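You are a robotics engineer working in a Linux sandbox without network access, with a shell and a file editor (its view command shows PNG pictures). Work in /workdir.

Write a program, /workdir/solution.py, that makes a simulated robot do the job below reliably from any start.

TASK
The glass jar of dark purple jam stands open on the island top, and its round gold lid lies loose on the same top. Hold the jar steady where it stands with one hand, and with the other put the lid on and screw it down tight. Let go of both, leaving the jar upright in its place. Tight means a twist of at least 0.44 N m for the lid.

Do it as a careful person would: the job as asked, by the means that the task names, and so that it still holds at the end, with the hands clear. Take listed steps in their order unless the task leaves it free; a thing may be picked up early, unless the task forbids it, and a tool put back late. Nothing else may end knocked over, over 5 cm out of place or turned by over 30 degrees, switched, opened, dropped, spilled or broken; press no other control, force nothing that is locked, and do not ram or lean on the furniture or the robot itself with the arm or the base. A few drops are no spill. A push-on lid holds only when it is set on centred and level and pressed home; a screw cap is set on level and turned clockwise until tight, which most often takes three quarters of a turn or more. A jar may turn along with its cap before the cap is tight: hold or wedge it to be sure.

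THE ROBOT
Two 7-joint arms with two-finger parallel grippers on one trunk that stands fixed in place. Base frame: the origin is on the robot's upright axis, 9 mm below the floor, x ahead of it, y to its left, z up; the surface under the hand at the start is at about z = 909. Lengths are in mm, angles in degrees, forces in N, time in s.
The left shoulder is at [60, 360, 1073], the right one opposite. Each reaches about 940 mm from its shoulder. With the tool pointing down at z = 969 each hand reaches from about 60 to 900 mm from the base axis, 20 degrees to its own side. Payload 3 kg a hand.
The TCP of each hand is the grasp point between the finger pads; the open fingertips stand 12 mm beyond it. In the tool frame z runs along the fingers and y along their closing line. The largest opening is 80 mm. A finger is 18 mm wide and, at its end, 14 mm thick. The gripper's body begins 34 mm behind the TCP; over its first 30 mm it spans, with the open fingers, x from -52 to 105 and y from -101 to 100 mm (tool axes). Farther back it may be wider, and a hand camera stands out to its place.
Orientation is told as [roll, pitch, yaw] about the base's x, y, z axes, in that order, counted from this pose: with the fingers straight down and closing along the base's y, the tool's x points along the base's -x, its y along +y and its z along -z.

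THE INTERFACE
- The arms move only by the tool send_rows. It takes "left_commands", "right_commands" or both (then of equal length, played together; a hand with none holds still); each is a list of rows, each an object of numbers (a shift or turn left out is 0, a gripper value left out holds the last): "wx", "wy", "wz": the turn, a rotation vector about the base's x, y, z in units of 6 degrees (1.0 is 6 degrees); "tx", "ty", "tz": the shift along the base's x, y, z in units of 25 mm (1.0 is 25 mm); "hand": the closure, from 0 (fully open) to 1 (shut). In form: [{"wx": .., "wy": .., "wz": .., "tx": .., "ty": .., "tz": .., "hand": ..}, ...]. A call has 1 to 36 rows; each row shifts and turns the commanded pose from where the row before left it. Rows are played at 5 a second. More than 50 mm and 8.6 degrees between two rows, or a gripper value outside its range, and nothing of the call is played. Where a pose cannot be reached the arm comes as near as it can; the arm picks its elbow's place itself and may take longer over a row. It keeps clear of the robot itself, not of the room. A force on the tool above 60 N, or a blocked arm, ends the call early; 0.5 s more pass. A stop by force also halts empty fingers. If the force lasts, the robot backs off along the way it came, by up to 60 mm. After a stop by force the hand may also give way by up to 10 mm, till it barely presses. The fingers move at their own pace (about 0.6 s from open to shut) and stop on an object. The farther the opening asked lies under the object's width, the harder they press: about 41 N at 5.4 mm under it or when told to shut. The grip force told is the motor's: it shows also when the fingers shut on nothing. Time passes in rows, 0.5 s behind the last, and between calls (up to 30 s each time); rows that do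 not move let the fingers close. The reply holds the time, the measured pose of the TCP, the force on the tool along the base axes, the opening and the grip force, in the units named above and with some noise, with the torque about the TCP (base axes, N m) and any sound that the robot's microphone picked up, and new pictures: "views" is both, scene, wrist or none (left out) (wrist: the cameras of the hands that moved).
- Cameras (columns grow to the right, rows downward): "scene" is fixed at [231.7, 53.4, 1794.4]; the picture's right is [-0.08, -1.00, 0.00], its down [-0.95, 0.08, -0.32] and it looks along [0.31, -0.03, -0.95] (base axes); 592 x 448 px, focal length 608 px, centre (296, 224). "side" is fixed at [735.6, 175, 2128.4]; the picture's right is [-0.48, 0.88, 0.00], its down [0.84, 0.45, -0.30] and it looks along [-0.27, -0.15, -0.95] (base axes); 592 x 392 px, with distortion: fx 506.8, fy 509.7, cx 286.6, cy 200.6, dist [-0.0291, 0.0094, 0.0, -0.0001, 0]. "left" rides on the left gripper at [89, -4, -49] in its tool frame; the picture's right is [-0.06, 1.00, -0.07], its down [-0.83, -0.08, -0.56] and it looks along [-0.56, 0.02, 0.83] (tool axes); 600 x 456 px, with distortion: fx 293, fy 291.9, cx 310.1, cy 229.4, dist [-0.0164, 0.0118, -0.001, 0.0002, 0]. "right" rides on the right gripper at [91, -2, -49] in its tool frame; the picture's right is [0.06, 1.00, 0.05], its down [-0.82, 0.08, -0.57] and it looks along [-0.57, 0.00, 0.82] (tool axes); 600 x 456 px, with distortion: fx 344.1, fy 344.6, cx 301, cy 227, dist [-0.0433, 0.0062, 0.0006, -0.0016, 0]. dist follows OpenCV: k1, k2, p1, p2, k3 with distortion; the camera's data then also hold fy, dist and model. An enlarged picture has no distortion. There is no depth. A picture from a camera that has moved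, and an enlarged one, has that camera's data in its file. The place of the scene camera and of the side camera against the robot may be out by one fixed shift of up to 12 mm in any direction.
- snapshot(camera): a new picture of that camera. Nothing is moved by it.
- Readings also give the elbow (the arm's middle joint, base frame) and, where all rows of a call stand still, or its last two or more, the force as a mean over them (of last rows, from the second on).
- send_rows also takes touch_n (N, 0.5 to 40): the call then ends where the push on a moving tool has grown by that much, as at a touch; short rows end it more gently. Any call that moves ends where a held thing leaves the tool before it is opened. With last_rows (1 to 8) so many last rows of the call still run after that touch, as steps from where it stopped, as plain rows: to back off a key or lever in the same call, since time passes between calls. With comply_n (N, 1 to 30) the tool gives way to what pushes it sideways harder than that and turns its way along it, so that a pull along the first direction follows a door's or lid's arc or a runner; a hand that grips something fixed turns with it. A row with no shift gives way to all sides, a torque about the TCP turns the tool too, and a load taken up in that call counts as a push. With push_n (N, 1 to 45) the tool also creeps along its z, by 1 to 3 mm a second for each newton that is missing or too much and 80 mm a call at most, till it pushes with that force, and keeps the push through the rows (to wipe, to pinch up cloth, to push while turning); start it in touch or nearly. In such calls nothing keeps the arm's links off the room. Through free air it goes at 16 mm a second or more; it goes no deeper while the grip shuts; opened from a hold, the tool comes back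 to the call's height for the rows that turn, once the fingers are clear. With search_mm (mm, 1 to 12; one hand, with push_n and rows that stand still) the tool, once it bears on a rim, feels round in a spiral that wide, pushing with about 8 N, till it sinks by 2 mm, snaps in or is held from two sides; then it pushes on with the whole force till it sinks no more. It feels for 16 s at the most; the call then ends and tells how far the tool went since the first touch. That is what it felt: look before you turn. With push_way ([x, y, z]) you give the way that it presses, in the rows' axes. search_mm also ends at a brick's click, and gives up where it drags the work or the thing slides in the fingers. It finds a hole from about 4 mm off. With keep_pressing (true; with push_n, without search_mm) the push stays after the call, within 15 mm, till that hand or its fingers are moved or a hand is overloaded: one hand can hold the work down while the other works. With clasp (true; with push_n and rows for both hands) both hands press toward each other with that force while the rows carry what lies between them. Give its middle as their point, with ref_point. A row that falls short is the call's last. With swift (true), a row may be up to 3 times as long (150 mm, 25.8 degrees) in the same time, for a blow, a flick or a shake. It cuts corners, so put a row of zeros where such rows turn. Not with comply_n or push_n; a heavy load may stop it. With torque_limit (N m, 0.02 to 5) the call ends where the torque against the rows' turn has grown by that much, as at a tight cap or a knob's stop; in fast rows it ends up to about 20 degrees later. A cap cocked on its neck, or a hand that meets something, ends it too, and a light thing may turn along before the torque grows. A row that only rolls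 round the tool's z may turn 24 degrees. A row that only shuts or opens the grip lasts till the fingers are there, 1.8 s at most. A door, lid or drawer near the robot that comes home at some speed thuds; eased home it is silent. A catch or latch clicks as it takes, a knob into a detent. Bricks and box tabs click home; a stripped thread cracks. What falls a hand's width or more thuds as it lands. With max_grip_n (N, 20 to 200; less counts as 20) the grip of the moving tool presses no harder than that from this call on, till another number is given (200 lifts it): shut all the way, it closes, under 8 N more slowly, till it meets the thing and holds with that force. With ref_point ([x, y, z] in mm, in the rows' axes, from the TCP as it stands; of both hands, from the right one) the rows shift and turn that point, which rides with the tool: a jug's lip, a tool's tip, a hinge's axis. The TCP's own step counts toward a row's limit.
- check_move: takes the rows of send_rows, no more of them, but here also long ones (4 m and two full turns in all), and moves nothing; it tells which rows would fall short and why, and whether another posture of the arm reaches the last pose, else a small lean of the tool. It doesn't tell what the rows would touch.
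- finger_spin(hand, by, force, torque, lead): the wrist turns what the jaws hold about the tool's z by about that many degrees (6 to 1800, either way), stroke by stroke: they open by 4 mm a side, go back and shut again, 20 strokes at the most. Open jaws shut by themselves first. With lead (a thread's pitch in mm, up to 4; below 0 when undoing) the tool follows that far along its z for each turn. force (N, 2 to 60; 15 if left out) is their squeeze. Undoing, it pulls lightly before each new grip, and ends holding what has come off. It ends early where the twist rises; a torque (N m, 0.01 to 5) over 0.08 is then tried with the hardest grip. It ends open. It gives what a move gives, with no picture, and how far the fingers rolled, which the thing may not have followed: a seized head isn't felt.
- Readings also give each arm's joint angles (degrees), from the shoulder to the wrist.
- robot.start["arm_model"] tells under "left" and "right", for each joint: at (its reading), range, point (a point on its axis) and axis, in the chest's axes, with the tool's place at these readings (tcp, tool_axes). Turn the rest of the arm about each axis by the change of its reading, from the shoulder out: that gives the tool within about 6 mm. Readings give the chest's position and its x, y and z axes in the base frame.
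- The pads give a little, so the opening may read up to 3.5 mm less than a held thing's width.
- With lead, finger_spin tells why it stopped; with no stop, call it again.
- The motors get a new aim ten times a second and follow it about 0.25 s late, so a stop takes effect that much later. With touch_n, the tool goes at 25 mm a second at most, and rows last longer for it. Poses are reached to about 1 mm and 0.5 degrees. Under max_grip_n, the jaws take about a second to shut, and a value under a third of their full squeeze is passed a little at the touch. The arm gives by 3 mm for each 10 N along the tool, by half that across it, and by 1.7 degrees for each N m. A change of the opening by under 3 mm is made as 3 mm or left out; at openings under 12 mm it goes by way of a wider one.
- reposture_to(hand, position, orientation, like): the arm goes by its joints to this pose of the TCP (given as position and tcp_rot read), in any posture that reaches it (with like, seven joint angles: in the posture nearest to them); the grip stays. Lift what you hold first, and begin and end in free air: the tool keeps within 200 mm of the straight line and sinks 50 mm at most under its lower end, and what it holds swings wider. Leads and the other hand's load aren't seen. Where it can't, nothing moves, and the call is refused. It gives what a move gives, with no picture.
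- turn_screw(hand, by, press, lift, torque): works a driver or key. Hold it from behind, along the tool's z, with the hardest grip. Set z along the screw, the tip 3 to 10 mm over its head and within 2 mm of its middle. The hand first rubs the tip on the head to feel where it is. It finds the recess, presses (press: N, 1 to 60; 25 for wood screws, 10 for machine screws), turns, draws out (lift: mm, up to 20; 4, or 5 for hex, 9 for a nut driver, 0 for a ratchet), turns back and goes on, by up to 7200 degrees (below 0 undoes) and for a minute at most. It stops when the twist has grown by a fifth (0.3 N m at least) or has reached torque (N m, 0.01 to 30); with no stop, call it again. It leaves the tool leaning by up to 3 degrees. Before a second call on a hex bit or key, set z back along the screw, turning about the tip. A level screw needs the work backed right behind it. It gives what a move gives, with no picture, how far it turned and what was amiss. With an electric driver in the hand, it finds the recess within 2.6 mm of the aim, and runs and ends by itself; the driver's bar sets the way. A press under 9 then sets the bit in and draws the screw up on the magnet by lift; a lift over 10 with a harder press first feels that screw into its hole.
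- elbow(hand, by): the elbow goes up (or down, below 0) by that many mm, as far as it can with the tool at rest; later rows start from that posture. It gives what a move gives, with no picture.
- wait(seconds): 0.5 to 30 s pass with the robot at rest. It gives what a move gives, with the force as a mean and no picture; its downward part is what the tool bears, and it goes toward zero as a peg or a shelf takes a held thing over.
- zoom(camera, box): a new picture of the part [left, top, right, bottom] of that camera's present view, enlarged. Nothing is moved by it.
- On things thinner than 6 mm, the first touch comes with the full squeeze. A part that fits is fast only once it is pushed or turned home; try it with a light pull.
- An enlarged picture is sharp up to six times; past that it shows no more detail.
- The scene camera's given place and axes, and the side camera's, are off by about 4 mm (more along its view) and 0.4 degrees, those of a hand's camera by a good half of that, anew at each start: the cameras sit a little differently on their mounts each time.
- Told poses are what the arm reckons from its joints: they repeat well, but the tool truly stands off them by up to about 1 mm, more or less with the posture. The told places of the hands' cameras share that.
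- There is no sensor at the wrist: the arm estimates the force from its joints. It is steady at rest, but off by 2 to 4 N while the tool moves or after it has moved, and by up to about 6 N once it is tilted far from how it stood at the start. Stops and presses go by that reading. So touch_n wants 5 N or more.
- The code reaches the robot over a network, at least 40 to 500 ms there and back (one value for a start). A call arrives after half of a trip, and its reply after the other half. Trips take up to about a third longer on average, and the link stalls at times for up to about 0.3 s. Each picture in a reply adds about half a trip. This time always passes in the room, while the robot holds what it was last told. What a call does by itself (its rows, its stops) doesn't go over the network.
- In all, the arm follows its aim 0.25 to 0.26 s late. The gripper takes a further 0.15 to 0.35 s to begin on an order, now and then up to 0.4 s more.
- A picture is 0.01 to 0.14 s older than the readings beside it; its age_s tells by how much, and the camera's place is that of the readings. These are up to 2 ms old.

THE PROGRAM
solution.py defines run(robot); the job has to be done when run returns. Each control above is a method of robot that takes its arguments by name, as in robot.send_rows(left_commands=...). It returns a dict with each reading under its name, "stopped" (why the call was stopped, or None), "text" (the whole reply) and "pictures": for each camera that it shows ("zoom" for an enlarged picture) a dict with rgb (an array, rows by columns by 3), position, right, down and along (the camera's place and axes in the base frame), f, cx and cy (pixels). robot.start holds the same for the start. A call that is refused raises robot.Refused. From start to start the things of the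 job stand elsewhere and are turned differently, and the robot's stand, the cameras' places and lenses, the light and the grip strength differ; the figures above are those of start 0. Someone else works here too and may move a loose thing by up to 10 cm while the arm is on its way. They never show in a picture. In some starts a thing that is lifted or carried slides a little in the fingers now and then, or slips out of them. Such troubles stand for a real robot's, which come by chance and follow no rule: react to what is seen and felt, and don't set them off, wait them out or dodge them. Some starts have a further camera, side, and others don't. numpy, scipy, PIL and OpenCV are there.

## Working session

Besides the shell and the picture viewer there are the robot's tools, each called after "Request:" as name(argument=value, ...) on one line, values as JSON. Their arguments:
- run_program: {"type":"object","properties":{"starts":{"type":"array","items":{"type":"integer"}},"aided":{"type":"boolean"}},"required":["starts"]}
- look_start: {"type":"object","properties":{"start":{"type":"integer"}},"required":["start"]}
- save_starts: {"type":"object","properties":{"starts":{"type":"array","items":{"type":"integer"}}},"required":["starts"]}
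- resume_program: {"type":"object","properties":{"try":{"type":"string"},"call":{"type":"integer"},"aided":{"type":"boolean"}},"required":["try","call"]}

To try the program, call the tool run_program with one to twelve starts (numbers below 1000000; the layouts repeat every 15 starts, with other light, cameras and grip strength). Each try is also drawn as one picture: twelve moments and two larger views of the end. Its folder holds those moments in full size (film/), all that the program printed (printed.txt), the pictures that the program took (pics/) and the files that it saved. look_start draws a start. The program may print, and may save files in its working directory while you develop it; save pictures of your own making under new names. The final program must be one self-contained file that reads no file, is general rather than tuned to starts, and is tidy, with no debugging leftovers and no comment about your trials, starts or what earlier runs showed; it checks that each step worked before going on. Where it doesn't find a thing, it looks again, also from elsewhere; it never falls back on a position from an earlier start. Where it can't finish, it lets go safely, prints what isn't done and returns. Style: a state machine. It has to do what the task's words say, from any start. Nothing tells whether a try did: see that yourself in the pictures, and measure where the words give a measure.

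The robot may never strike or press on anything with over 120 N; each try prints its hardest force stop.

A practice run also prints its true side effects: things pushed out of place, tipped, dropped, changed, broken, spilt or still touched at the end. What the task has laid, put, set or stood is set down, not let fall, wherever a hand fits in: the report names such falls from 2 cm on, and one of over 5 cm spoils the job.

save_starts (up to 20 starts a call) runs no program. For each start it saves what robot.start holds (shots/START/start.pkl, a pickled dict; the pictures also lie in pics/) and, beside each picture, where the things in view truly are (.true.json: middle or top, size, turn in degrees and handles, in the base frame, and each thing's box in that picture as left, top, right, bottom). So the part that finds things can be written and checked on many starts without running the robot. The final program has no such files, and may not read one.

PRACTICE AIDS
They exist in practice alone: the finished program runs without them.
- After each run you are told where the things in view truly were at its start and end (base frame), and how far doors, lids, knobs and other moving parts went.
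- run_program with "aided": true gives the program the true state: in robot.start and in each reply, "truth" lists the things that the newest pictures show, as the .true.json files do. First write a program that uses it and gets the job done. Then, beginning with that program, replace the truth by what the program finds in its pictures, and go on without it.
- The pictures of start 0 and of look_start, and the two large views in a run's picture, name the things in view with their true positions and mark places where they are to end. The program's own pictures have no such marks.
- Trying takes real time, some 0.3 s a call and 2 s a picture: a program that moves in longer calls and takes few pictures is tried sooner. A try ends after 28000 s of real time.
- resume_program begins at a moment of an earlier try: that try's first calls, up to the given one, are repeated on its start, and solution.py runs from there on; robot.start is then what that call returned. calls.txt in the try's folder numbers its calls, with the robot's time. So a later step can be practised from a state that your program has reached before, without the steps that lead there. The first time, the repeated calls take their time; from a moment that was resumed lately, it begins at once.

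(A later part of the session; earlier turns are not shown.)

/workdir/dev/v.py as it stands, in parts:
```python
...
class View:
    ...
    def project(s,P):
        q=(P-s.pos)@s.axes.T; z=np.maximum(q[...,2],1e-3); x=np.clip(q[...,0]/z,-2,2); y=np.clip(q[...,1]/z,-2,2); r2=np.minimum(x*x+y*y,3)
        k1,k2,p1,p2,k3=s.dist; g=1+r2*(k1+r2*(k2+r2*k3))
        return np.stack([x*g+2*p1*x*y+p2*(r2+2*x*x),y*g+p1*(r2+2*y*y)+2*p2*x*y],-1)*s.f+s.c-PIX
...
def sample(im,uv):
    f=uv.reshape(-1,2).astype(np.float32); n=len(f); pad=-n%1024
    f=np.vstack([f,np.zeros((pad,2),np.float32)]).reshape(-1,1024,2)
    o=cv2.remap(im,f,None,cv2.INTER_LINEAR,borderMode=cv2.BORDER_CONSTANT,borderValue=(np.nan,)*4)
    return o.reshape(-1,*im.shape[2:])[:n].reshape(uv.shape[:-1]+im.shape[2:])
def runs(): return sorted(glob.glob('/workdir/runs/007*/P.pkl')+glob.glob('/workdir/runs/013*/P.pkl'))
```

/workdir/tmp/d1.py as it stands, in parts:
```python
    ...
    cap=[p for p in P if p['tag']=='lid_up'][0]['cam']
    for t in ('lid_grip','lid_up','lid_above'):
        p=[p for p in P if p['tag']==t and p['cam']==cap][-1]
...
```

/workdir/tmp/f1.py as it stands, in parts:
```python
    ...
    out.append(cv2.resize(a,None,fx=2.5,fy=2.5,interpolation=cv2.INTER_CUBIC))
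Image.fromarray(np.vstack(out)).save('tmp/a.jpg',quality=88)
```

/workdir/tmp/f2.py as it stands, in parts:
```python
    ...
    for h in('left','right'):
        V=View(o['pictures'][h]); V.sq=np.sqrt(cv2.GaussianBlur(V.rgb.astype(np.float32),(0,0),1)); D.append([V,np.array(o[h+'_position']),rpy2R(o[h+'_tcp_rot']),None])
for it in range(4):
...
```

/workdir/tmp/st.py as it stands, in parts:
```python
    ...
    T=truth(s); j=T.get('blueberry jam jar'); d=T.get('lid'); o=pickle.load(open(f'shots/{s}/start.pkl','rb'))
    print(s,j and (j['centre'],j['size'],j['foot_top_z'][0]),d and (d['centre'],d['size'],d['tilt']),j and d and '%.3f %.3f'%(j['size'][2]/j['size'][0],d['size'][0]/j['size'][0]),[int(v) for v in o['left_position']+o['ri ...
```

```bash
cd /workdir && cat >> dev/v.py <<'E'
np.set_printoptions(suppress=True,linewidth=170)
SEG=np.array([[[9.9,48.0,8.3],[9.9,48.0,-6.7]],[[10.9,46.0,-7.6],[-8.1,47.3,-6.5]],[[-8.1,47.0,-6.15],[-8.1,38.9,-5.95]],[[9.9,37.0,7.95],[9.9,47.5,8.15]],[[9.9,52.9,8.0],[9.9,52.9,-6.7]],[[10.9,53.4,-7.2],[10.9,58.7,-15.2]]])
def climb(f,x,span,n=5,rounds=6):
    x=np.array(x,float);span=np.array(span,float); n=np.broadcast_to(n,x.shape)
    for k in range(rounds):
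        g=np.stack(np.meshgrid(*[np.linspace(-1,1,m) for m in n],indexing='ij'),-1).reshape(-1,len(x))*span+x
        s=f(g); x=g[np.argmax(s)]; span=span*2.4/np.maximum(n-1,1); n=np.minimum(n,5)
    return x,s.max()
def resp(V,t,R,seg,d):
    u=np.linspace(.15,.85,8)[:,None]
    S=np.concatenate([seg,seg*[1,-1,1]]); Q=S[:,:1]*(1-u)+S[:,1:]*u
    uv=V.project((Q-d[:,None,None])@R.T+t); e=uv[...,-1:,:]-uv[...,:1,:]; n=e[...,::-1]*[1,-1]/np.linalg.norm(e,axis=-1,keepdims=True)
    g=np.nan_to_num(sample(V.sq,uv+n)-sample(V.sq,uv-n)).mean(-2)
    return np.sqrt(np.linalg.norm(g,axis=-1)+.1)
def calib(ps):
    D=[]
    for p in ps:
        V=View(p); V.sq=np.sqrt(cv2.GaussianBlur(V.rgb.astype(np.float32),(0,0),1)); D.append((V,*p['pose']))
    return climb(lambda g:sum(resp(*d,SEG,g).mean(-1) for d in D)/len(D),[0,0,0],[9,9,9],19,7)
E
cat > tmp/f3.py <<'E'
import sys;sys.path.insert(0,'dev')
from v import *
C={}
for f in runs():
    P=pickle.load(open(f,'rb')); s=f.split('/')[-2]
    for h in('left','right'):
        ps=[p for p in P if p['cam']==h and p['tag'] in('start','A','B','lid_hi','lid_mid','jar_hi','jar_pre','jar_near') and p.get('w',80)>79]
        A=np.array([calib([p])[0] for p in ps]); c,sc=calib(ps[:2]); C[f,h]=calib(ps)[0]
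        s+=f" | {np.round(c,1)} two-all {np.abs(c-C[f,h]).max():.2f} worst {np.abs(A-C[f,h]).max():.1f}"
    print(s)
pickle.dump(C,open('tmp/C.pkl','wb'))
E
time python tmp/f3.py
```

```text
007_start0 | [-0.8 -2.2  0.6] two-all 0.14 worst 0.3 | [-0.9 -2.4  3.7] two-all 0.21 worst 0.5
007_start1 | [ 1.8  1.4 -3.5] two-all 0.18 worst 0.6 | [ 0.7  0.9 -0.9] two-all 0.08 worst 0.6
007_start11 | [ 0.  -2.6  2. ] two-all 0.16 worst 2.1 | [ 1.9 -0.1 -0.2] two-all 0.06 worst 0.4
007_start12 | [-0.3  1.3  3.1] two-all 0.12 worst 0.5 | [ 3.4 -2.4 -1.2] two-all 0.10 worst 0.3
007_start7 | [-0.1 -1.8 -1. ] two-all 0.15 worst 0.4 | [0.2 1.  0.6] two-all 0.14 worst 0.4
007_start8 | [-2.2 -1.6 -0.6] two-all 0.03 worst 0.5 | [ 1.   1.6 -2.2] two-all 3.75 worst 4.3
013_start10 | [-1.8 -1.7 -1.9] two-all 0.10 worst 0.2 | [0.4 3.5 0. ] two-all 0.07 worst 0.3
013_start13 | [-0.6 -0.8 -2.9] two-all 0.21 worst 0.3 | [-0.2  2.   2.2] two-all 0.08 worst 3.1
013_start14 | [-2.9 -0.1  3.6] two-all 0.01 worst 0.2 | [-1.2  1.3  0.1] two-all 0.21 worst 1.1
013_start15 | [ 3.3 -0.6  0.2] two-all 0.18 worst 0.7 | [-2. -0.  4.] two-all 0.35 worst 0.4
013_start16 | [ 0.4  0.5 -0.6] two-all 0.21 worst 0.4 | [-3.2  2.9  3.9] two-all 0.08 worst 0.9
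013_start17 | [-3.  -2.5 -0. ] two-all 0.14 worst 0.5 | [-1.8  0.7 -0.9] two-all 0.24 worst 0.5
013_start2 | [ 1.9 -3.5  0.8] two-all 0.15 worst 1.0 | [2.1 0.5 1.3] two-all 0.08 worst 1.1
013_start3 | [-2.4  1.2  3.2] two-all 0.20 worst 0.3 | [ 0.1  0.9 -1.4] two-all 0.03 worst 0.4
013_start4 | [ 1.4  0.4 -2.1] two-all 0.33 worst 0.5 | [-2.3  0.   1.7] two-all 0.14 worst 0.6
013_start5 | [ 0.7  1.1 -0.8] two-all 0.31 worst 1.0 | [0.  1.7 1.7] two-all 0.23 worst 1.1
013_start6 | [-2.9 -0.8  0.5] two-all 0.13 worst 0.6 | [-0.2  0.4  1. ] two-all 0.18 worst 1.5
013_start9 | [ 0.5 -1.3  0.8] two-all 0.14 worst 0.5 | [ 2.1 -2.5 -1.6] two-all 0.45 worst 0.9
real	0m41.378s
user	0m40.357s
sys	0m3.472s
```

```bash
cd /workdir && cat >> dev/v.py <<'E'
def edges(rgb,blur=.8):
    g=np.sqrt(cv2.GaussianBlur(rgb.astype(np.float32),(0,0),.7)+4)
    gx,gy=cv2.Sobel(g,-1,1,0)/8,cv2.Sobel(g,-1,0,1)/8
    a,b,c=(gx*gx).sum(2),(gy*gy).sum(2),(gx*gy).sum(2)
    return cv2.GaussianBlur(np.dstack([a-b,2*c])/((a+b+.05)**.75)[...,None],(0,0),blur)
def along(V,P,T):
    uv=V.project(P); t=V.project(P+T)-uv; t/=np.linalg.norm(t,axis=-1,keepdims=True)+1e-9
    e=sample(V.E,uv)
    return -(e[...,0]*(t[...,0]**2-t[...,1]**2)+e[...,1]*2*t[...,0]*t[...,1])
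def load(tags):
    C=pickle.load(open('/workdir/tmp/C.pkl','rb'))
    for f in runs():
        P=pickle.load(open(f,'rb'))
        for p in P:
            if p['tag'] in tags and p['cam'] in('left','right'):
                V=View(p,p['pose'][1]@C[f,p['cam']]); V.E=edges(V.rgb); V.p=p; V.name=f.split('/')[-2][9:]
                yield V
E
sed -i "s/C\[f,h\]=calib(ps)\[0\]/C[f,h]=c/; s/A=np.array(\[calib(\[p\])\[0\] for p in ps\]); //; s/ worst {np.abs(A-C\[f,h\]).max():.1f}//" tmp/f3.py && python tmp/f3.py >/dev/null
cat > tmp/p1.py <<'E'
import sys;sys.path.insert(0,'dev')
from v import *
import matplotlib; matplotlib.use('Agg'); import matplotlib.pyplot as plt
def prof(V,c,z0,R,rs,zs,far):
    a0=np.arctan2(c[1]-V.pos[1],c[0]-V.pos[0]); a=a0+np.radians(np.linspace(-90,90,24))+(0 if far else np.pi)
    u=np.c_[np.cos(a),np.sin(a),0*a]; T=np.c_[-np.sin(a),np.cos(a),0*a]*.1
    P=np.r_[c[:2],z0]+u*rs[None,:,None,None]*R+zs[:,None,None,None]*R*np.array([0,0,1])
    return np.nan_to_num(along(V,P,T)).mean(-1)
fig,ax=plt.subplots(2,4,figsize=(16,11))
rs=np.linspace(.6,1.15,56); zs=np.linspace(-.2,3.1,166)
for k,tags in enumerate((['jar_pre','jar_near'],['start','A','B'])):
  Vs=list(load(tags))
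  for far in(0,1):
    M=np.mean([prof(V,V.p['jar']['centre'],V.p['jar']['foot_top_z'][0],V.p['jar']['size'][2]/2.866,rs,zs,far) for V in Vs if V.name!='13'],0)
    ax[0,2*k+far].imshow(M,origin='lower',extent=[rs[0],rs[-1],zs[0],zs[-1]],aspect='auto'); ax[0,2*k+far].set_title(f'{tags} far={far}')
rs=np.linspace(.3,1.15,86); zs=np.linspace(-.15,.7,86)
for k,tags in enumerate((['lid_hi','lid_mid'],['lid_grip'])):
  Vs=list(load(tags))
  for far in(0,1):
    M=np.mean([prof(V,V.p['lid']['centre'],V.p['jar']['foot_top_z'][0],V.p['jar']['size'][2]/2.866*.85,rs,zs,far) for V in Vs],0)
    ax[1,2*k+far].imshow(M,origin='lower',extent=[rs[0],rs[-1],zs[0],zs[-1]],aspect='auto'); ax[1,2*k+far].set_title(f'{tags} far={far}')
plt.tight_layout(); plt.savefig('tmp/a.jpg',dpi=85)
E
time python tmp/p1.py
```

```text
Traceback (most recent call last):
  File "/workdir/tmp/p1.py", line 3, in <module>
    import matplotlib; matplotlib.use('Agg'); import matplotlib.pyplot as plt
    ^^^^^^^^^^^^^^^^^
ModuleNotFoundError: No module named 'matplotlib'

real	0m0.235s
user	0m0.395s
sys	0m0.020s
```

View /workdir/tmp/a.jpg

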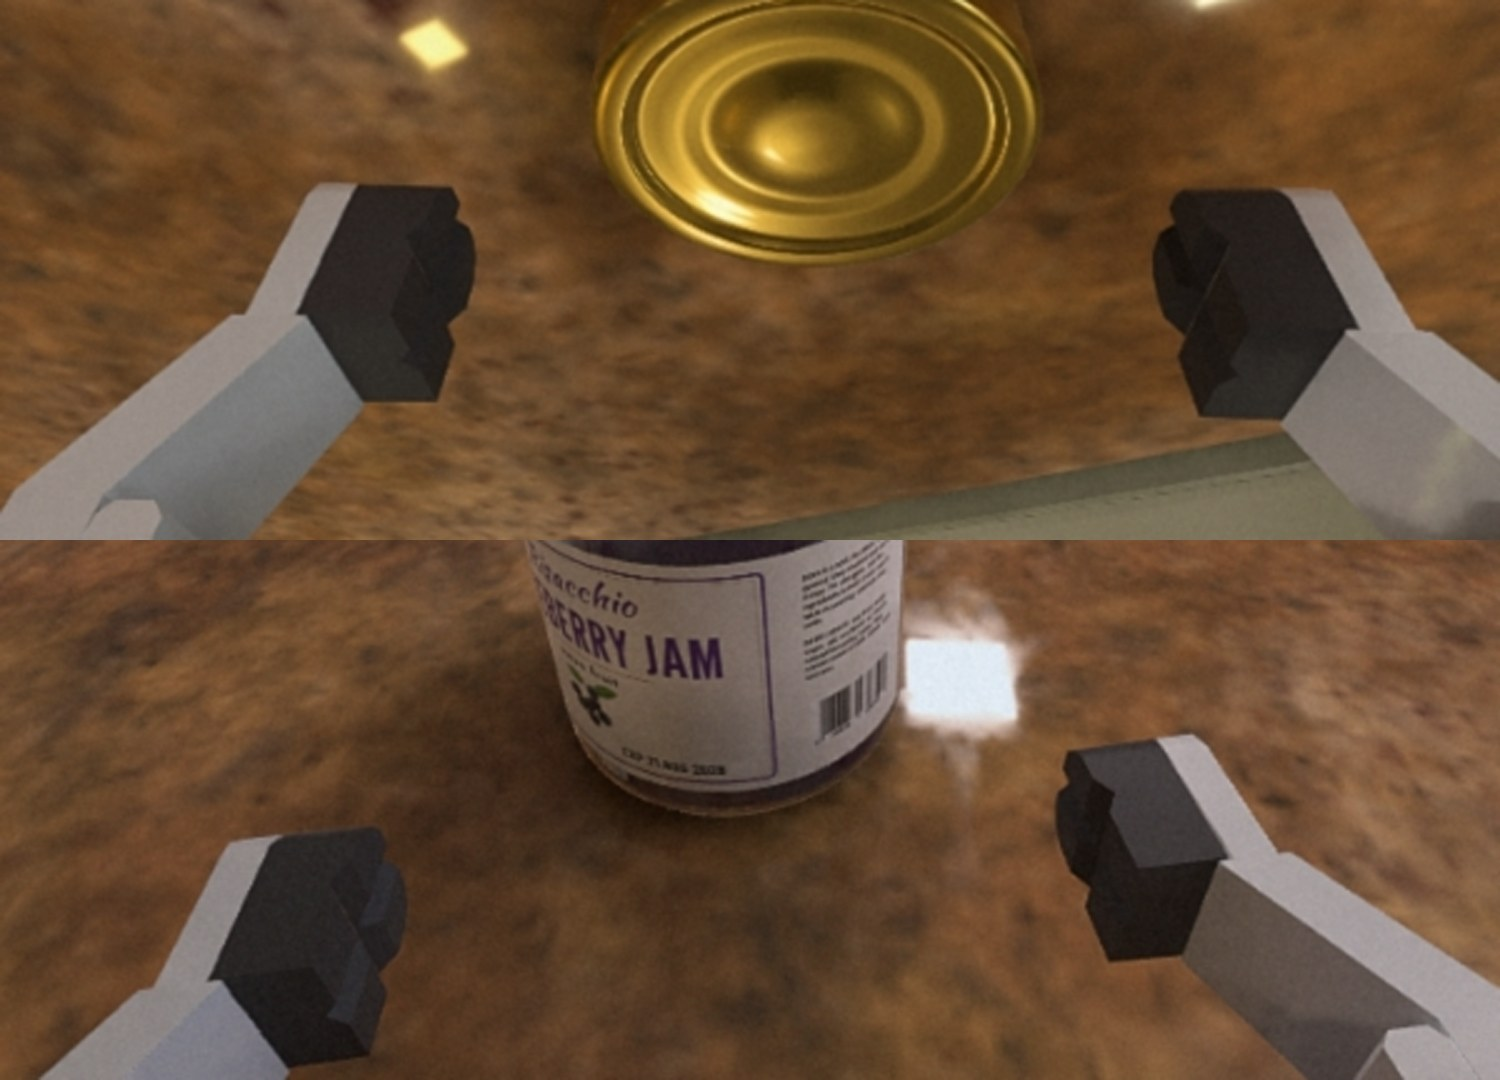

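```bash
cd /workdir && cat >> dev/v.py <<'E'
def heat(M,rs,zs,k):
    w,h=int((rs[-1]-rs[0])*k),int((zs[-1]-zs[0])*k)
    X,Y=np.meshgrid(np.linspace(0,len(rs)-1,w),np.linspace(len(zs)-1,0,h))
    m=cv2.remap(M.astype(np.float32),X.astype(np.float32),Y.astype(np.float32),cv2.INTER_CUBIC)
    im=cv2.applyColorMap((np.clip(m/M.max(),0,1)*255).astype(np.uint8),cv2.COLORMAP_INFERNO)
    im=cv2.copyMakeBorder(im,14,16,28,4,cv2.BORDER_CONSTANT,value=(255,255,255))
    for r in np.arange(np.ceil(rs[0]*10),rs[-1]*10): x=28+int((r/10-rs[0])*k); cv2.putText(im,'%d'%r,(x-4,h+28),0,.35,0); im[14:h+14:6,x]=200
    for z in np.arange(np.ceil(zs[0]*10),zs[-1]*10): y=14+h-int((z/10-zs[0])*k); cv2.putText(im,'%.1f'%(z/10),(0,y+4),0,.35,0); im[y,28::6]=200
    cv2.putText(im,'%.2f'%M.max(),(30,11),0,.4,0)
    return im
def prof(V,c,z0,R,rs,zs,far):
    a0=np.arctan2(c[1]-V.pos[1],c[0]-V.pos[0]); a=a0+np.radians(np.linspace(-86,86,24))+(0 if far else np.pi)
    u=np.c_[np.cos(a),np.sin(a),0*a]; T=np.c_[-np.sin(a),np.cos(a),0*a]*.1
    P=np.r_[c[:2],z0]+u*rs[None,:,None,None]*R+zs[:,None,None,None]*R*np.array([0,0,1])
    return np.nan_to_num(along(V,P,T)).mean(-1)
E
cat > tmp/p1.py <<'E'
import sys;sys.path.insert(0,'dev')
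from v import *
rs=np.linspace(.6,1.15,56); zs=np.linspace(-.1,3.0,208); out=[]
for k,tags in enumerate((['jar_pre','jar_near'],['jar_hi'],['start','A','B'])):
  Vs=list(load(tags))
  for far in(0,1):
    M=np.mean([prof(V,V.p['jar']['centre'],V.p['jar']['foot_top_z'][0],V.p['jar']['size'][2]/2.866,rs,zs,far) for V in Vs if V.name!='13'],0)
    out.append(heat(M,rs,zs,330))
cv2.imwrite('tmp/a.jpg',np.hstack(out))
rs=np.linspace(.3,1.15,86); zs=np.linspace(-.15,.7,86); out=[]
for k,tags in enumerate((['lid_hi','lid_mid'],['lid_grip'])):
  Vs=list(load(tags))
  for far in(0,1):
    M=np.mean([prof(V,V.p['lid']['centre'],V.p['jar']['foot_top_z'][0],V.p['jar']['size'][2]/2.866*.85,rs,zs,far) for V in Vs],0)
    out.append(heat(M,rs,zs,360))
cv2.imwrite('tmp/b.jpg',np.hstack(out))
E
time python tmp/p1.py
```

```text
real	0m14.926s
user	0m13.903s
sys	0m1.537s
```

View /workdir/tmp/a.jpg

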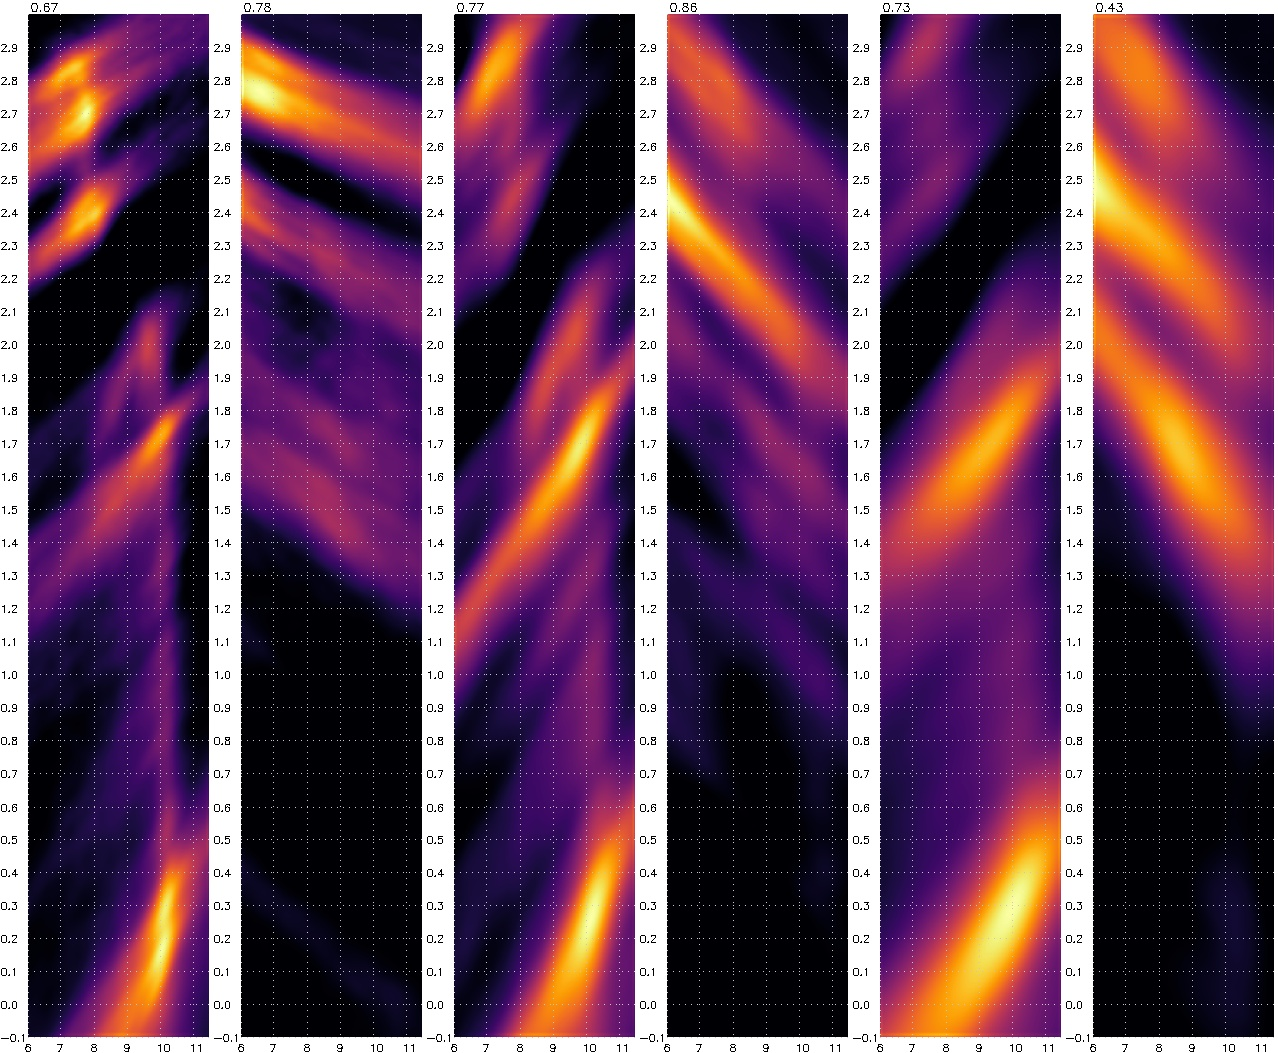

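View /workdir/tmp/b.jpg

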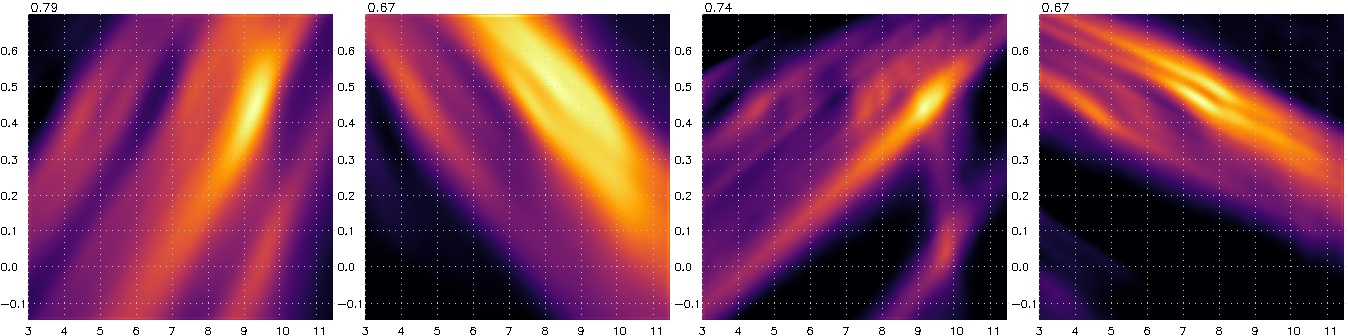

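```bash
cd /workdir && cat > dev/see.py <<'E'
"""Screw the gold lid onto the jam jar: one hand holds the jar, the other puts the lid on.

Lengths are in mm and angles in degrees, in the base frame unless said otherwise.
"""
from collections import namedtuple

import cv2
import numpy as np
from scipy.spatial.transform import Rotation

UP = np.array([0.0, 0.0, 1.0])

# Sharp edges of one fully open finger as its own camera sees them (tool frame).
FINGER_EDGES = np.array([
    [[9.9, 48.0, 8.3], [9.9, 48.0, -6.7]], [[10.9, 46.0, -7.6], [-8.1, 47.3, -6.5]],
    [[-8.1, 47.0, -6.15], [-8.1, 38.9, -5.95]], [[9.9, 37.0, 7.95], [9.9, 47.5, 8.15]],
    [[9.9, 52.9, 8.0], [9.9, 52.9, -6.7]], [[10.9, 53.4, -7.2], [10.9, 58.7, -15.2]]])

# The proportions of the two things, in units of their own radius. A ring is (radius, height,
# half of the arc that shows), a wall is (radius, lower end, upper end).
Shape = namedtuple("Shape", "radii height rings walls")
JAR = Shape((29, 44), 2.87,
            [(0.74, 2.83, 180), (0.78, 2.70, 90), (0.79, 2.39, 90), (1.0, 1.72, 90),
             (0.88, 1.66, 180), (1.0, 0.27, 90), (0.98, 0.12, 90)],
            [(1.0, 0.3, 1.9)])
LID = Shape((24, 38), 0.46,
            [(0.92, 0.45, 180), (0.79, 0.46, 180), (0.44, 0.44, 180), (0.98, 0.03, 90)], [])

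# An upright round thing: the middle of its underside, its radius and how well it fits.
Thing = namedtuple("Thing", "foot radius score")


# ---------------------------------------------------------------- geometry

def heading(azimuth):
    a = np.radians(azimuth)
    return np.stack([np.cos(a), np.sin(a), 0 * a], -1)


def azimuth(vector):
    return np.degrees(np.arctan2(vector[1], vector[0]))


def unit(vectors):
    return vectors / (np.linalg.norm(vectors, axis=-1, keepdims=True) + 1e-9)


def maximise(score, start, span, counts, rounds=6):
    """Grid search about start, ever finer; score takes many parameter rows at once."""
    best, span, counts = np.array(start, float), np.array(span, float), np.array(counts)
    counts = np.where(span > 0, counts, 1)
    for _ in range(rounds):
        grid = np.meshgrid(*[np.linspace(-1, 1, n) for n in counts], indexing="ij")
        grid = best + span * np.stack(grid, -1).reshape(-1, len(best))
        values = score(grid)
        best = grid[np.argmax(values)]
        span, counts = span * 2.4 / np.maximum(counts - 1, 4), np.minimum(counts, 5)
    return best, float(values.max())


def plane(middle, half_size, step):
    """Points of a level grid; rows run along x and columns along y."""
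    x, y = [np.arange(-h, h + step / 2, step) for h in half_size]
    return np.stack(np.meshgrid(x, y, [0.0], indexing="ij"), -1)[:, :, 0] + middle


# ---------------------------------------------------------------- seeing

def blur(image, sigma):
    return cv2.GaussianBlur(image.astype(np.float32), (0, 0), sigma)


def sample(image, pixels):
    """The image at these pixels, NaN outside it."""
    flat = pixels.reshape(-1, 2).astype(np.float32)
    rows = np.pad(flat, ((0, -len(flat) % 1024), (0, 0))).reshape(-1, 1024, 2)
    values = cv2.remap(image, rows, None, cv2.INTER_LINEAR, borderValue=(np.nan,) * 4)
    return values.reshape(-1, *image.shape[2:])[:len(flat)].reshape(pixels.shape[:-1] + image.shape[2:])


class View:
    """A picture with its camera."""

    def __init__(self, picture, shift=0.0):
        self.place = np.array(picture["position"], float) + shift
        self.axes = np.array([picture[name] for name in ("right", "down", "along")], float)
        self.focal = np.array([picture["f"], picture.get("fy", picture["f"])])
        self.centre = np.array([picture["cx"], picture["cy"]]) - 0.5
        self.dist = picture.get("dist", np.zeros(5))
        self.rgb = blur(picture["rgb"], 0.7) + 4
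        dx, dy = [cv2.Sobel(np.sqrt(self.rgb), -1, *order) / 8 for order in ((1, 0), (0, 1))]
        xx, yy, xy = (dx * dx).sum(2), (dy * dy).sum(2), (dx * dy).sum(2)
        self.edges = blur(np.dstack([yy - xx, -2 * xy]) / (xx + yy + 0.05)[..., None] ** 0.75, 0.8)

    def project(self, points):
        local = (points - self.place) @ self.axes.T
        x, y = [np.clip(local[..., i] / np.maximum(local[..., 2], 1e-3), -2, 2) for i in (0, 1)]
        r2 = np.minimum(x * x + y * y, 3)
        k1, k2, p1, p2, k3 = self.dist
        gain = 1 + r2 * (k1 + r2 * (k2 + r2 * k3)) + 2 * p1 * y + 2 * p2 * x
        return np.stack([x * gain + p2 * r2, y * gain + p1 * r2], -1) * self.focal + self.centre

    def colour(self, points):
        return sample(self.rgb, self.project(points))

    def shows(self, points):
        return bool(np.isfinite(self.colour(points)).all())

    def edge_along(self, points, tangents):
        """How strongly the picture's edges follow the tangents; about zero on mere texture."""
        pixels = self.project(points)
        u, v = np.moveaxis(unit(self.project(points + 0.1 * tangents) - pixels), -1, 0)
        edge = np.nan_to_num(sample(self.edges, pixels))
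        return edge[..., 0] * (u * u - v * v) + edge[..., 1] * 2 * u * v

    def ignore(self, points):
        """Blank the edges behind the hull of these points."""
        mask = np.zeros(self.rgb.shape[:2], np.uint8)
        cv2.fillConvexPoly(mask, cv2.convexHull(self.project(points).astype(np.int32)), 1)
        self.edges[mask > 0] = 0


def camera_shift(shots):
    """How far a hand's camera sits off its told place (tool frame), by its own open fingers."""
    edges = np.concatenate([FINGER_EDGES, FINGER_EDGES * [1, -1, 1]])
    points = edges[:, :1] + (edges[:, 1:] - edges[:, :1]) * np.linspace(0.15, 0.85, 8)[:, None]

    def contrast(shifts):
        total = 0
        for view, position, axes in shots:
            tone = np.sqrt(blur(view.rgb, 0.7))
            pixels = view.project((points - shifts[:, None, None]) @ axes.T + position)
            across = unit(pixels[..., -1:, ::-1] - pixels[..., :1, ::-1]) * [1, -1]
            step = np.nan_to_num(sample(tone, pixels + across) - sample(tone, pixels - across))
            total = total + np.sqrt(np.linalg.norm(step.mean(-2), axis=-1) + 0.1).mean(-1)
        return total

    return maximise(contrast, [0, 0, 0], [9, 9, 9], [19, 19, 19])[0]


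def outline(shape, to_camera, radius):
    """Points (for a radius of 1) and tangents of the edges that show from that side."""
    side = azimuth(to_camera)
    points, tangents = [], []
    for r, z, arc in shape.rings:
        angles = side + np.arange(5 - arc, arc, 10.0)
        points.append(r * heading(angles) + z * UP)
        tangents.append(heading(angles + 90))
    for r, low, high in shape.walls:
        graze = np.degrees(np.arccos(min(1, r * radius / np.hypot(*to_camera[:2]))))
        for angle in (side - graze, side + graze):
            points.append(r * heading(angle) + np.linspace(low, high, 16)[:, None] * UP)
            tangents.append(np.tile(UP, (16, 1)))
    return np.vstack(points), np.vstack(tangents)


def fit(shape, views, guess, aside, size=0.0, height=0.0):
    """Lay the shape on the edges in the views, within these distances of the guess."""
    outlines = [outline(shape, view.place - guess.foot, guess.radius) for view in views]

    def score(rows):
        return np.mean([view.edge_along(rows[:, None, :3] + rows[:, None, 3:] * points, tangents).mean(1)
                        for view, (points, tangents) in zip(views, outlines)], 0)

    span = np.array([aside, aside, height, size])
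    step = min(np.linalg.norm(view.place - guess.foot) for view in views) / 150
    counts = np.maximum(2 * np.ceil(span / step).astype(int) + 1, 5)
    best, value = maximise(score, [*guess.foot, guess.radius], span, counts)
    return Thing(best[:3], best[3], value)


def texture(view, points):
    """The fine grain of the picture on a grid of points, at even contrast; zero where unseen."""
    grey = np.log(view.colour(points).sum(-1))
    seen = np.isfinite(grey)
    grey = np.nan_to_num(grey)
    grain = (grey - blur(grey, 3) / (blur(seen, 3) + 1e-6)) * seen
    return grain / np.sqrt(blur(grain * grain, 4) + 1e-5)


def table_height(views, middle, half_size, step, span):
    """The height at which the grain of the top agrees in two views, and how well it does."""
    grid = plane([*middle[:2], 0], half_size, step)

    def agreement(heights):
        return np.array([np.mean(texture(views[0], grid + z * UP) * texture(views[1], grid + z * UP))
                         for z in heights[:, 0]])

    best, value = maximise(agreement, [middle[2]], [span], [int(1.5 * span / step) + 5], 4)
    return best[0], value
E
cat > dev/data.py <<'E'
import sys,glob,pickle,time;sys.path.insert(0,'/workdir/dev')
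from see import *
np.set_printoptions(suppress=True,linewidth=170,precision=1)
def runs(): return sorted(glob.glob('/workdir/runs/007*/P.pkl')+glob.glob('/workdir/runs/013*/P.pkl'))
C=pickle.load(open('/workdir/tmp/C.pkl','rb'))
class Run:
    def __init__(s,f):
        s.f=f;s.P=pickle.load(open(f,'rb'));s.name=f.split('/')[-2][9:]
        s.cap=[p for p in s.P if p['tag']=='lid_up'][0]['cam']; s.hold='left' if s.cap=='right' else 'right'
        j=s.P[0]['jar']; s.zt=j['foot_top_z'][0]; s.R=j['size'][2]/2.866
    def v(s,tag,cam):
        p=[p for p in s.P if p['tag']==tag and p['cam']==cam][-1]
        V=View(p,p['pose'][1]@C[s.f,cam]); V.p=p
        V.jar=Thing(np.r_[p['jar']['centre'][:2],s.zt],s.R,0); V.lid=Thing(np.r_[p['lid']['centre'][:2],p['lid']['foot_top_z'][0]],s.R*.85,0)
        return V
def err(a,b): return np.r_[a.foot-b.foot,a.radius-b.radius]
def rel(V,a,b):
    u=heading(azimuth(b.foot-V.place)); d=a.foot-b.foot
    return np.r_[d@u,d@np.cross(UP,u),d[2],a.radius-b.radius,a.score*10]
E
cat > tmp/t1.py <<'E'
import sys;sys.path.insert(0,'dev')
from data import *
E={}
for f in runs():
    r=Run(f)
    A=[r.v('A',h) for h in('left','right')]
    t=time.time(); z,q=table_height(A,[680,0,920],(240,330),3,180); E.setdefault('table',[]).append([z-r.zt,q*10,time.time()-t])
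    L=[r.v(t,r.cap) for t in('lid_hi','lid_mid')]
    z,q=table_height(L,L[0].lid.foot+[0,0,4],(90,90),1.5,15); E.setdefault('table near',[]).append([z-r.zt,q*10])
    off=lambda t,d=3,s=1.5:Thing(t.foot+[d,-d*.7,0],t.radius+s,0)
    for tag in('A','lid_hi','lid_mid','lid_lo','lid_grip'):
        V=r.v(tag,r.cap if tag!='A' else 'left'); E.setdefault('lid '+tag,[]).append(rel(V,fit(LID,[V],off(V.lid),7,4),V.lid))
    if r.name=='13': continue
    for tag in('A','jar_hi','jar_pre','jar_near','jar_held'):
        V=r.v(tag,r.hold if tag!='A' else 'right'); E.setdefault('jar '+tag,[]).append(rel(V,fit(JAR,[V],off(V.jar),8,4),V.jar))
        E.setdefault('jar fixedR '+tag,[]).append(rel(V,fit(JAR,[V],off(V.jar,3,0),8),V.jar))
    V=r.v('lid_above',r.cap)
    if r.name!='9':
        l=V.lid; V.ignore(np.vstack([l.foot+heading(np.arange(0,360,10))*(l.radius+2)+z*UP for z in(-1,15)]))
    E.setdefault('jar fixedR cap',[]).append(rel(V,fit(JAR,[V],off(V.jar,2,0),5),V.jar))
np.set_printoptions(precision=2)
for k,v in sorted(E.items()): v=np.array(v); print(f'{k:22s}','mean',v.mean(0),'sd',v.std(0),'min',v.min(0),'max',v.max(0))
E
time python tmp/t1.py
```

```text
jar A                  mean [ 1.58  0.11  0.   -0.21  6.31] sd [1.78 1.55 0.   0.57 1.16] min [-1.52 -2.34  0.   -1.39  4.5 ] max [5.46 2.89 0.   0.7  7.83]
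jar fixedR A           mean [1.57 0.17 0.   0.   6.22] sd [1.63 1.57 0.   0.   1.13] min [-1.75 -2.47  0.    0.    4.56] max [4.59 2.92 0.   0.   7.83]
jar fixedR cap         mean [ 1.14 -0.05  0.    0.    4.64] sd [1.09 0.87 0.   0.   0.79] min [-0.65 -1.38  0.    0.    3.05] max [4.01 1.33 0.   0.   5.72]
jar fixedR jar_held    mean [0.77 0.24 0.   0.   4.03] sd [1.09 0.91 0.   0.   0.63] min [-1.1  -0.94  0.    0.    3.3 ] max [2.49 2.48 0.   0.   5.59]
jar fixedR jar_hi      mean [0.13 0.07 0.   0.   6.12] sd [1.6  0.99 0.   0.   0.8 ] min [-4.1  -1.81  0.    0.    4.76] max [2.21 1.41 0.   0.   7.86]
jar fixedR jar_near    mean [-0.33  0.05  0.    0.    6.08] sd [0.86 0.75 0.   0.   0.6 ] min [-2.31 -1.09  0.    0.    4.81] max [1.15 1.65 0.   0.   7.07]
jar fixedR jar_pre     mean [-0.45  0.17  0.    0.    6.16] sd [1.49 0.84 0.   0.   0.81] min [-3.86 -1.07  0.    0.    4.32] max [1.95 2.12 0.   0.   7.64]
jar jar_held           mean [ 1.03  0.44  0.   -0.27  4.19] sd [1.14 0.92 0.   0.43 0.71] min [-1.82 -0.98  0.   -1.65  3.27] max [3.19 1.67 0.   0.35 5.9 ]
jar jar_hi             mean [-0.12  0.17  0.    0.16  6.28] sd [1.5  0.9  0.   0.39 0.77] min [-4.01 -1.87  0.   -1.06  4.81] max [1.81 1.31 0.   0.56 7.88]
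jar jar_near           mean [-0.46  0.13  0.    0.12  6.4 ] sd [1.03 0.69 0.   0.3  0.57] min [-3.13 -1.22  0.   -0.66  5.19] max [0.96 1.61 0.   0.5  7.57]
jar jar_pre            mean [-0.48  0.23  0.   -0.04  6.47] sd [1.51 0.83 0.   0.31 0.69] min [-4.18 -1.06  0.   -0.76  5.14] max [1.76 2.18 0.   0.35 7.69]
lid A                  mean [0.54 0.9  0.   0.97 4.16] sd [2.2  1.27 0.   1.22 0.42] min [-2.97 -2.43  0.   -1.85  3.24] max [4.66 2.95 0.   3.11 4.8 ]
lid lid_grip           mean [-0.05  0.1   0.   -0.46  5.87] sd [1.04 0.71 0.   0.57 1.4 ] min [-2.87 -1.12  0.   -1.74  3.78] max [2.16 1.69 0.   0.75 8.12]
lid lid_hi             mean [0.14 0.42 0.   0.96 5.66] sd [0.71 0.76 0.   0.76 0.99] min [-1.29 -1.03  0.   -0.95  3.93] max [1.34 1.69 0.   1.76 8.08]
lid lid_lo             mean [-0.05  0.27  0.   -0.57  6.99] sd [0.89 0.52 0.   0.57 2.19] min [-2.21 -0.56  0.   -1.38  3.77] max [ 1.32  0.95  0.    0.63 10.41]
lid lid_mid            mean [0.01 0.4  0.   0.16 6.24] sd [1.13 0.61 0.   0.65 1.53] min [-2.23 -0.78  0.   -0.86  3.88] max [1.65 1.37 0.   1.36 9.27]
table                  mean [1.11 5.24 0.45] sd [3.9  1.58 0.01] min [-3.53  0.9   0.43] max [8.72 6.97 0.48]
table near             mean [0.19 7.01] sd [0.94 0.41] min [-1.53  6.11] max [1.63 7.7 ]
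real	0m20.786s
user	0m20.272s
sys	0m0.868s
```

```bash
cd /workdir && cat >> dev/data.py <<'E'
def draw(V,items,box=None,k=1):
    im=V.p['rgb'][...,::-1].copy()
    im=cv2.resize(im,None,fx=k,fy=k,interpolation=cv2.INTER_CUBIC)
    for sh,t,col in items:
        P,_=outline(sh,V.place-t.foot,t.radius)
        for u in (V.project(t.foot+P*t.radius)+.5)*k-.5: cv2.circle(im,tuple((u*16).astype(int)),14,col,-1,cv2.LINE_AA,4)
    if box is not None: im=im[int(box[1]*k):int(box[3]*k),int(box[0]*k):int(box[2]*k)]
    return im
E
cat > tmp/t2.py <<'E'
import sys;sys.path.insert(0,'dev')
from data import *
ims=[];E=[]
for f in runs():
    r=Run(f)
    if r.name in('13','9'): continue
    V=r.v('lid_above',r.cap); l=fit(LID,[V],V.lid._replace(radius=V.lid.radius*.985),3,0,3)
    V.ignore(np.vstack([l.foot+heading(np.arange(0,360,10))*(l.radius+2)+z*UP for z in(-1,15)]))
    j=fit(JAR,[V],V.jar,5); j2=fit(JAR,[V],V.jar,5,0,3)
    E.append(np.r_[rel(V,l,V.lid)[[0,1,2,4]],rel(V,j,V.jar)[[0,1,4]],rel(V,j2,V.jar)[[0,1,2,4]]]); print(r.name,E[-1])
    if len(ims)<6: ims.append(draw(V,[(LID,l,(255,0,0)),(JAR,j,(0,255,0))],(140,40,460,440),1.5))
print(np.mean(E,0),np.std(E,0))
cv2.imwrite('tmp/a.jpg',np.vstack([np.hstack(ims[:3]),np.hstack(ims[3:])]))
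E
time python tmp/t2.py
```

```text
0 [ 0.7  0.7 -1.   5.1 -0.8  0.8  3.4 -0.2  0.8 -3.9  3.7]
1 [-0.6  0.   1.4  7.   1.4 -0.1  5.5  1.5 -0.1 -0.3  5.5]
11 [-0.7  0.3  1.5  7.8  1.6 -0.2  4.8  1.6 -0.2 -0.   4.8]
12 [ 2.1 -0.5  0.7  9.7  4.1  0.8  5.6  1.9 -0.2  3.   6.3]
7 [ 0.8 -0.3 -0.2  8.1  0.7 -0.6  5.1  0.9 -0.5 -0.3  5.1]
8 [-2.7 -0.4  3.3  4.1  0.7 -1.   5.   0.  -1.   1.7  5.2]
10 [ 0.7 -0.3 -0.5  5.8  0.5  0.3  5.8 -0.   0.1  3.   5.7]
14 [ 1.3 -0.3 -0.9  4.7  1.6 -0.5  4.4  0.8 -0.6  2.4  4.9]
15 [-2.7  0.   2.3  4.9 -0.1  0.4  3.9 -0.7  0.4  2.6  4.4]
16 [-1.8 -0.2  2.6  7.5  1.2 -0.9  5.2  0.3 -1.1  2.6  5.5]
17 [ 2.7 -0.1  0.1  8.4  3.3 -1.4  3.2  0.9 -0.4  3.1  3.5]
2 [-0.3  0.3 -0.1  5.6  0.2 -0.5  3.9 -0.2 -0.6  0.8  4. ]
3 [ 0.9 -1.2 -1.4  5.5  1.4 -1.3  5.2  0.5 -1.5  2.1  5.5]
4 [-1.1 -0.1  2.3  6.8  1.7 -0.8  3.6  1.3 -0.8  0.8  3.7]
5 [-1.1  0.2 -0.1  6.2  1.4  0.9  5.4 -0.   0.5  2.3  5.6]
6 [-3.  -0.1  2.4  5.8  1.1  1.   4.5  2.5  1.4 -2.5  5. ]
[-0.3 -0.1  0.8  6.4  1.2 -0.2  4.7  0.7 -0.2  1.1  4.9] [1.7 0.4 1.4 1.5 1.1 0.8 0.8 0.8 0.7 2.  0.8]
real	0m1.388s
user	0m1.439s
sys	0m0.140s
```

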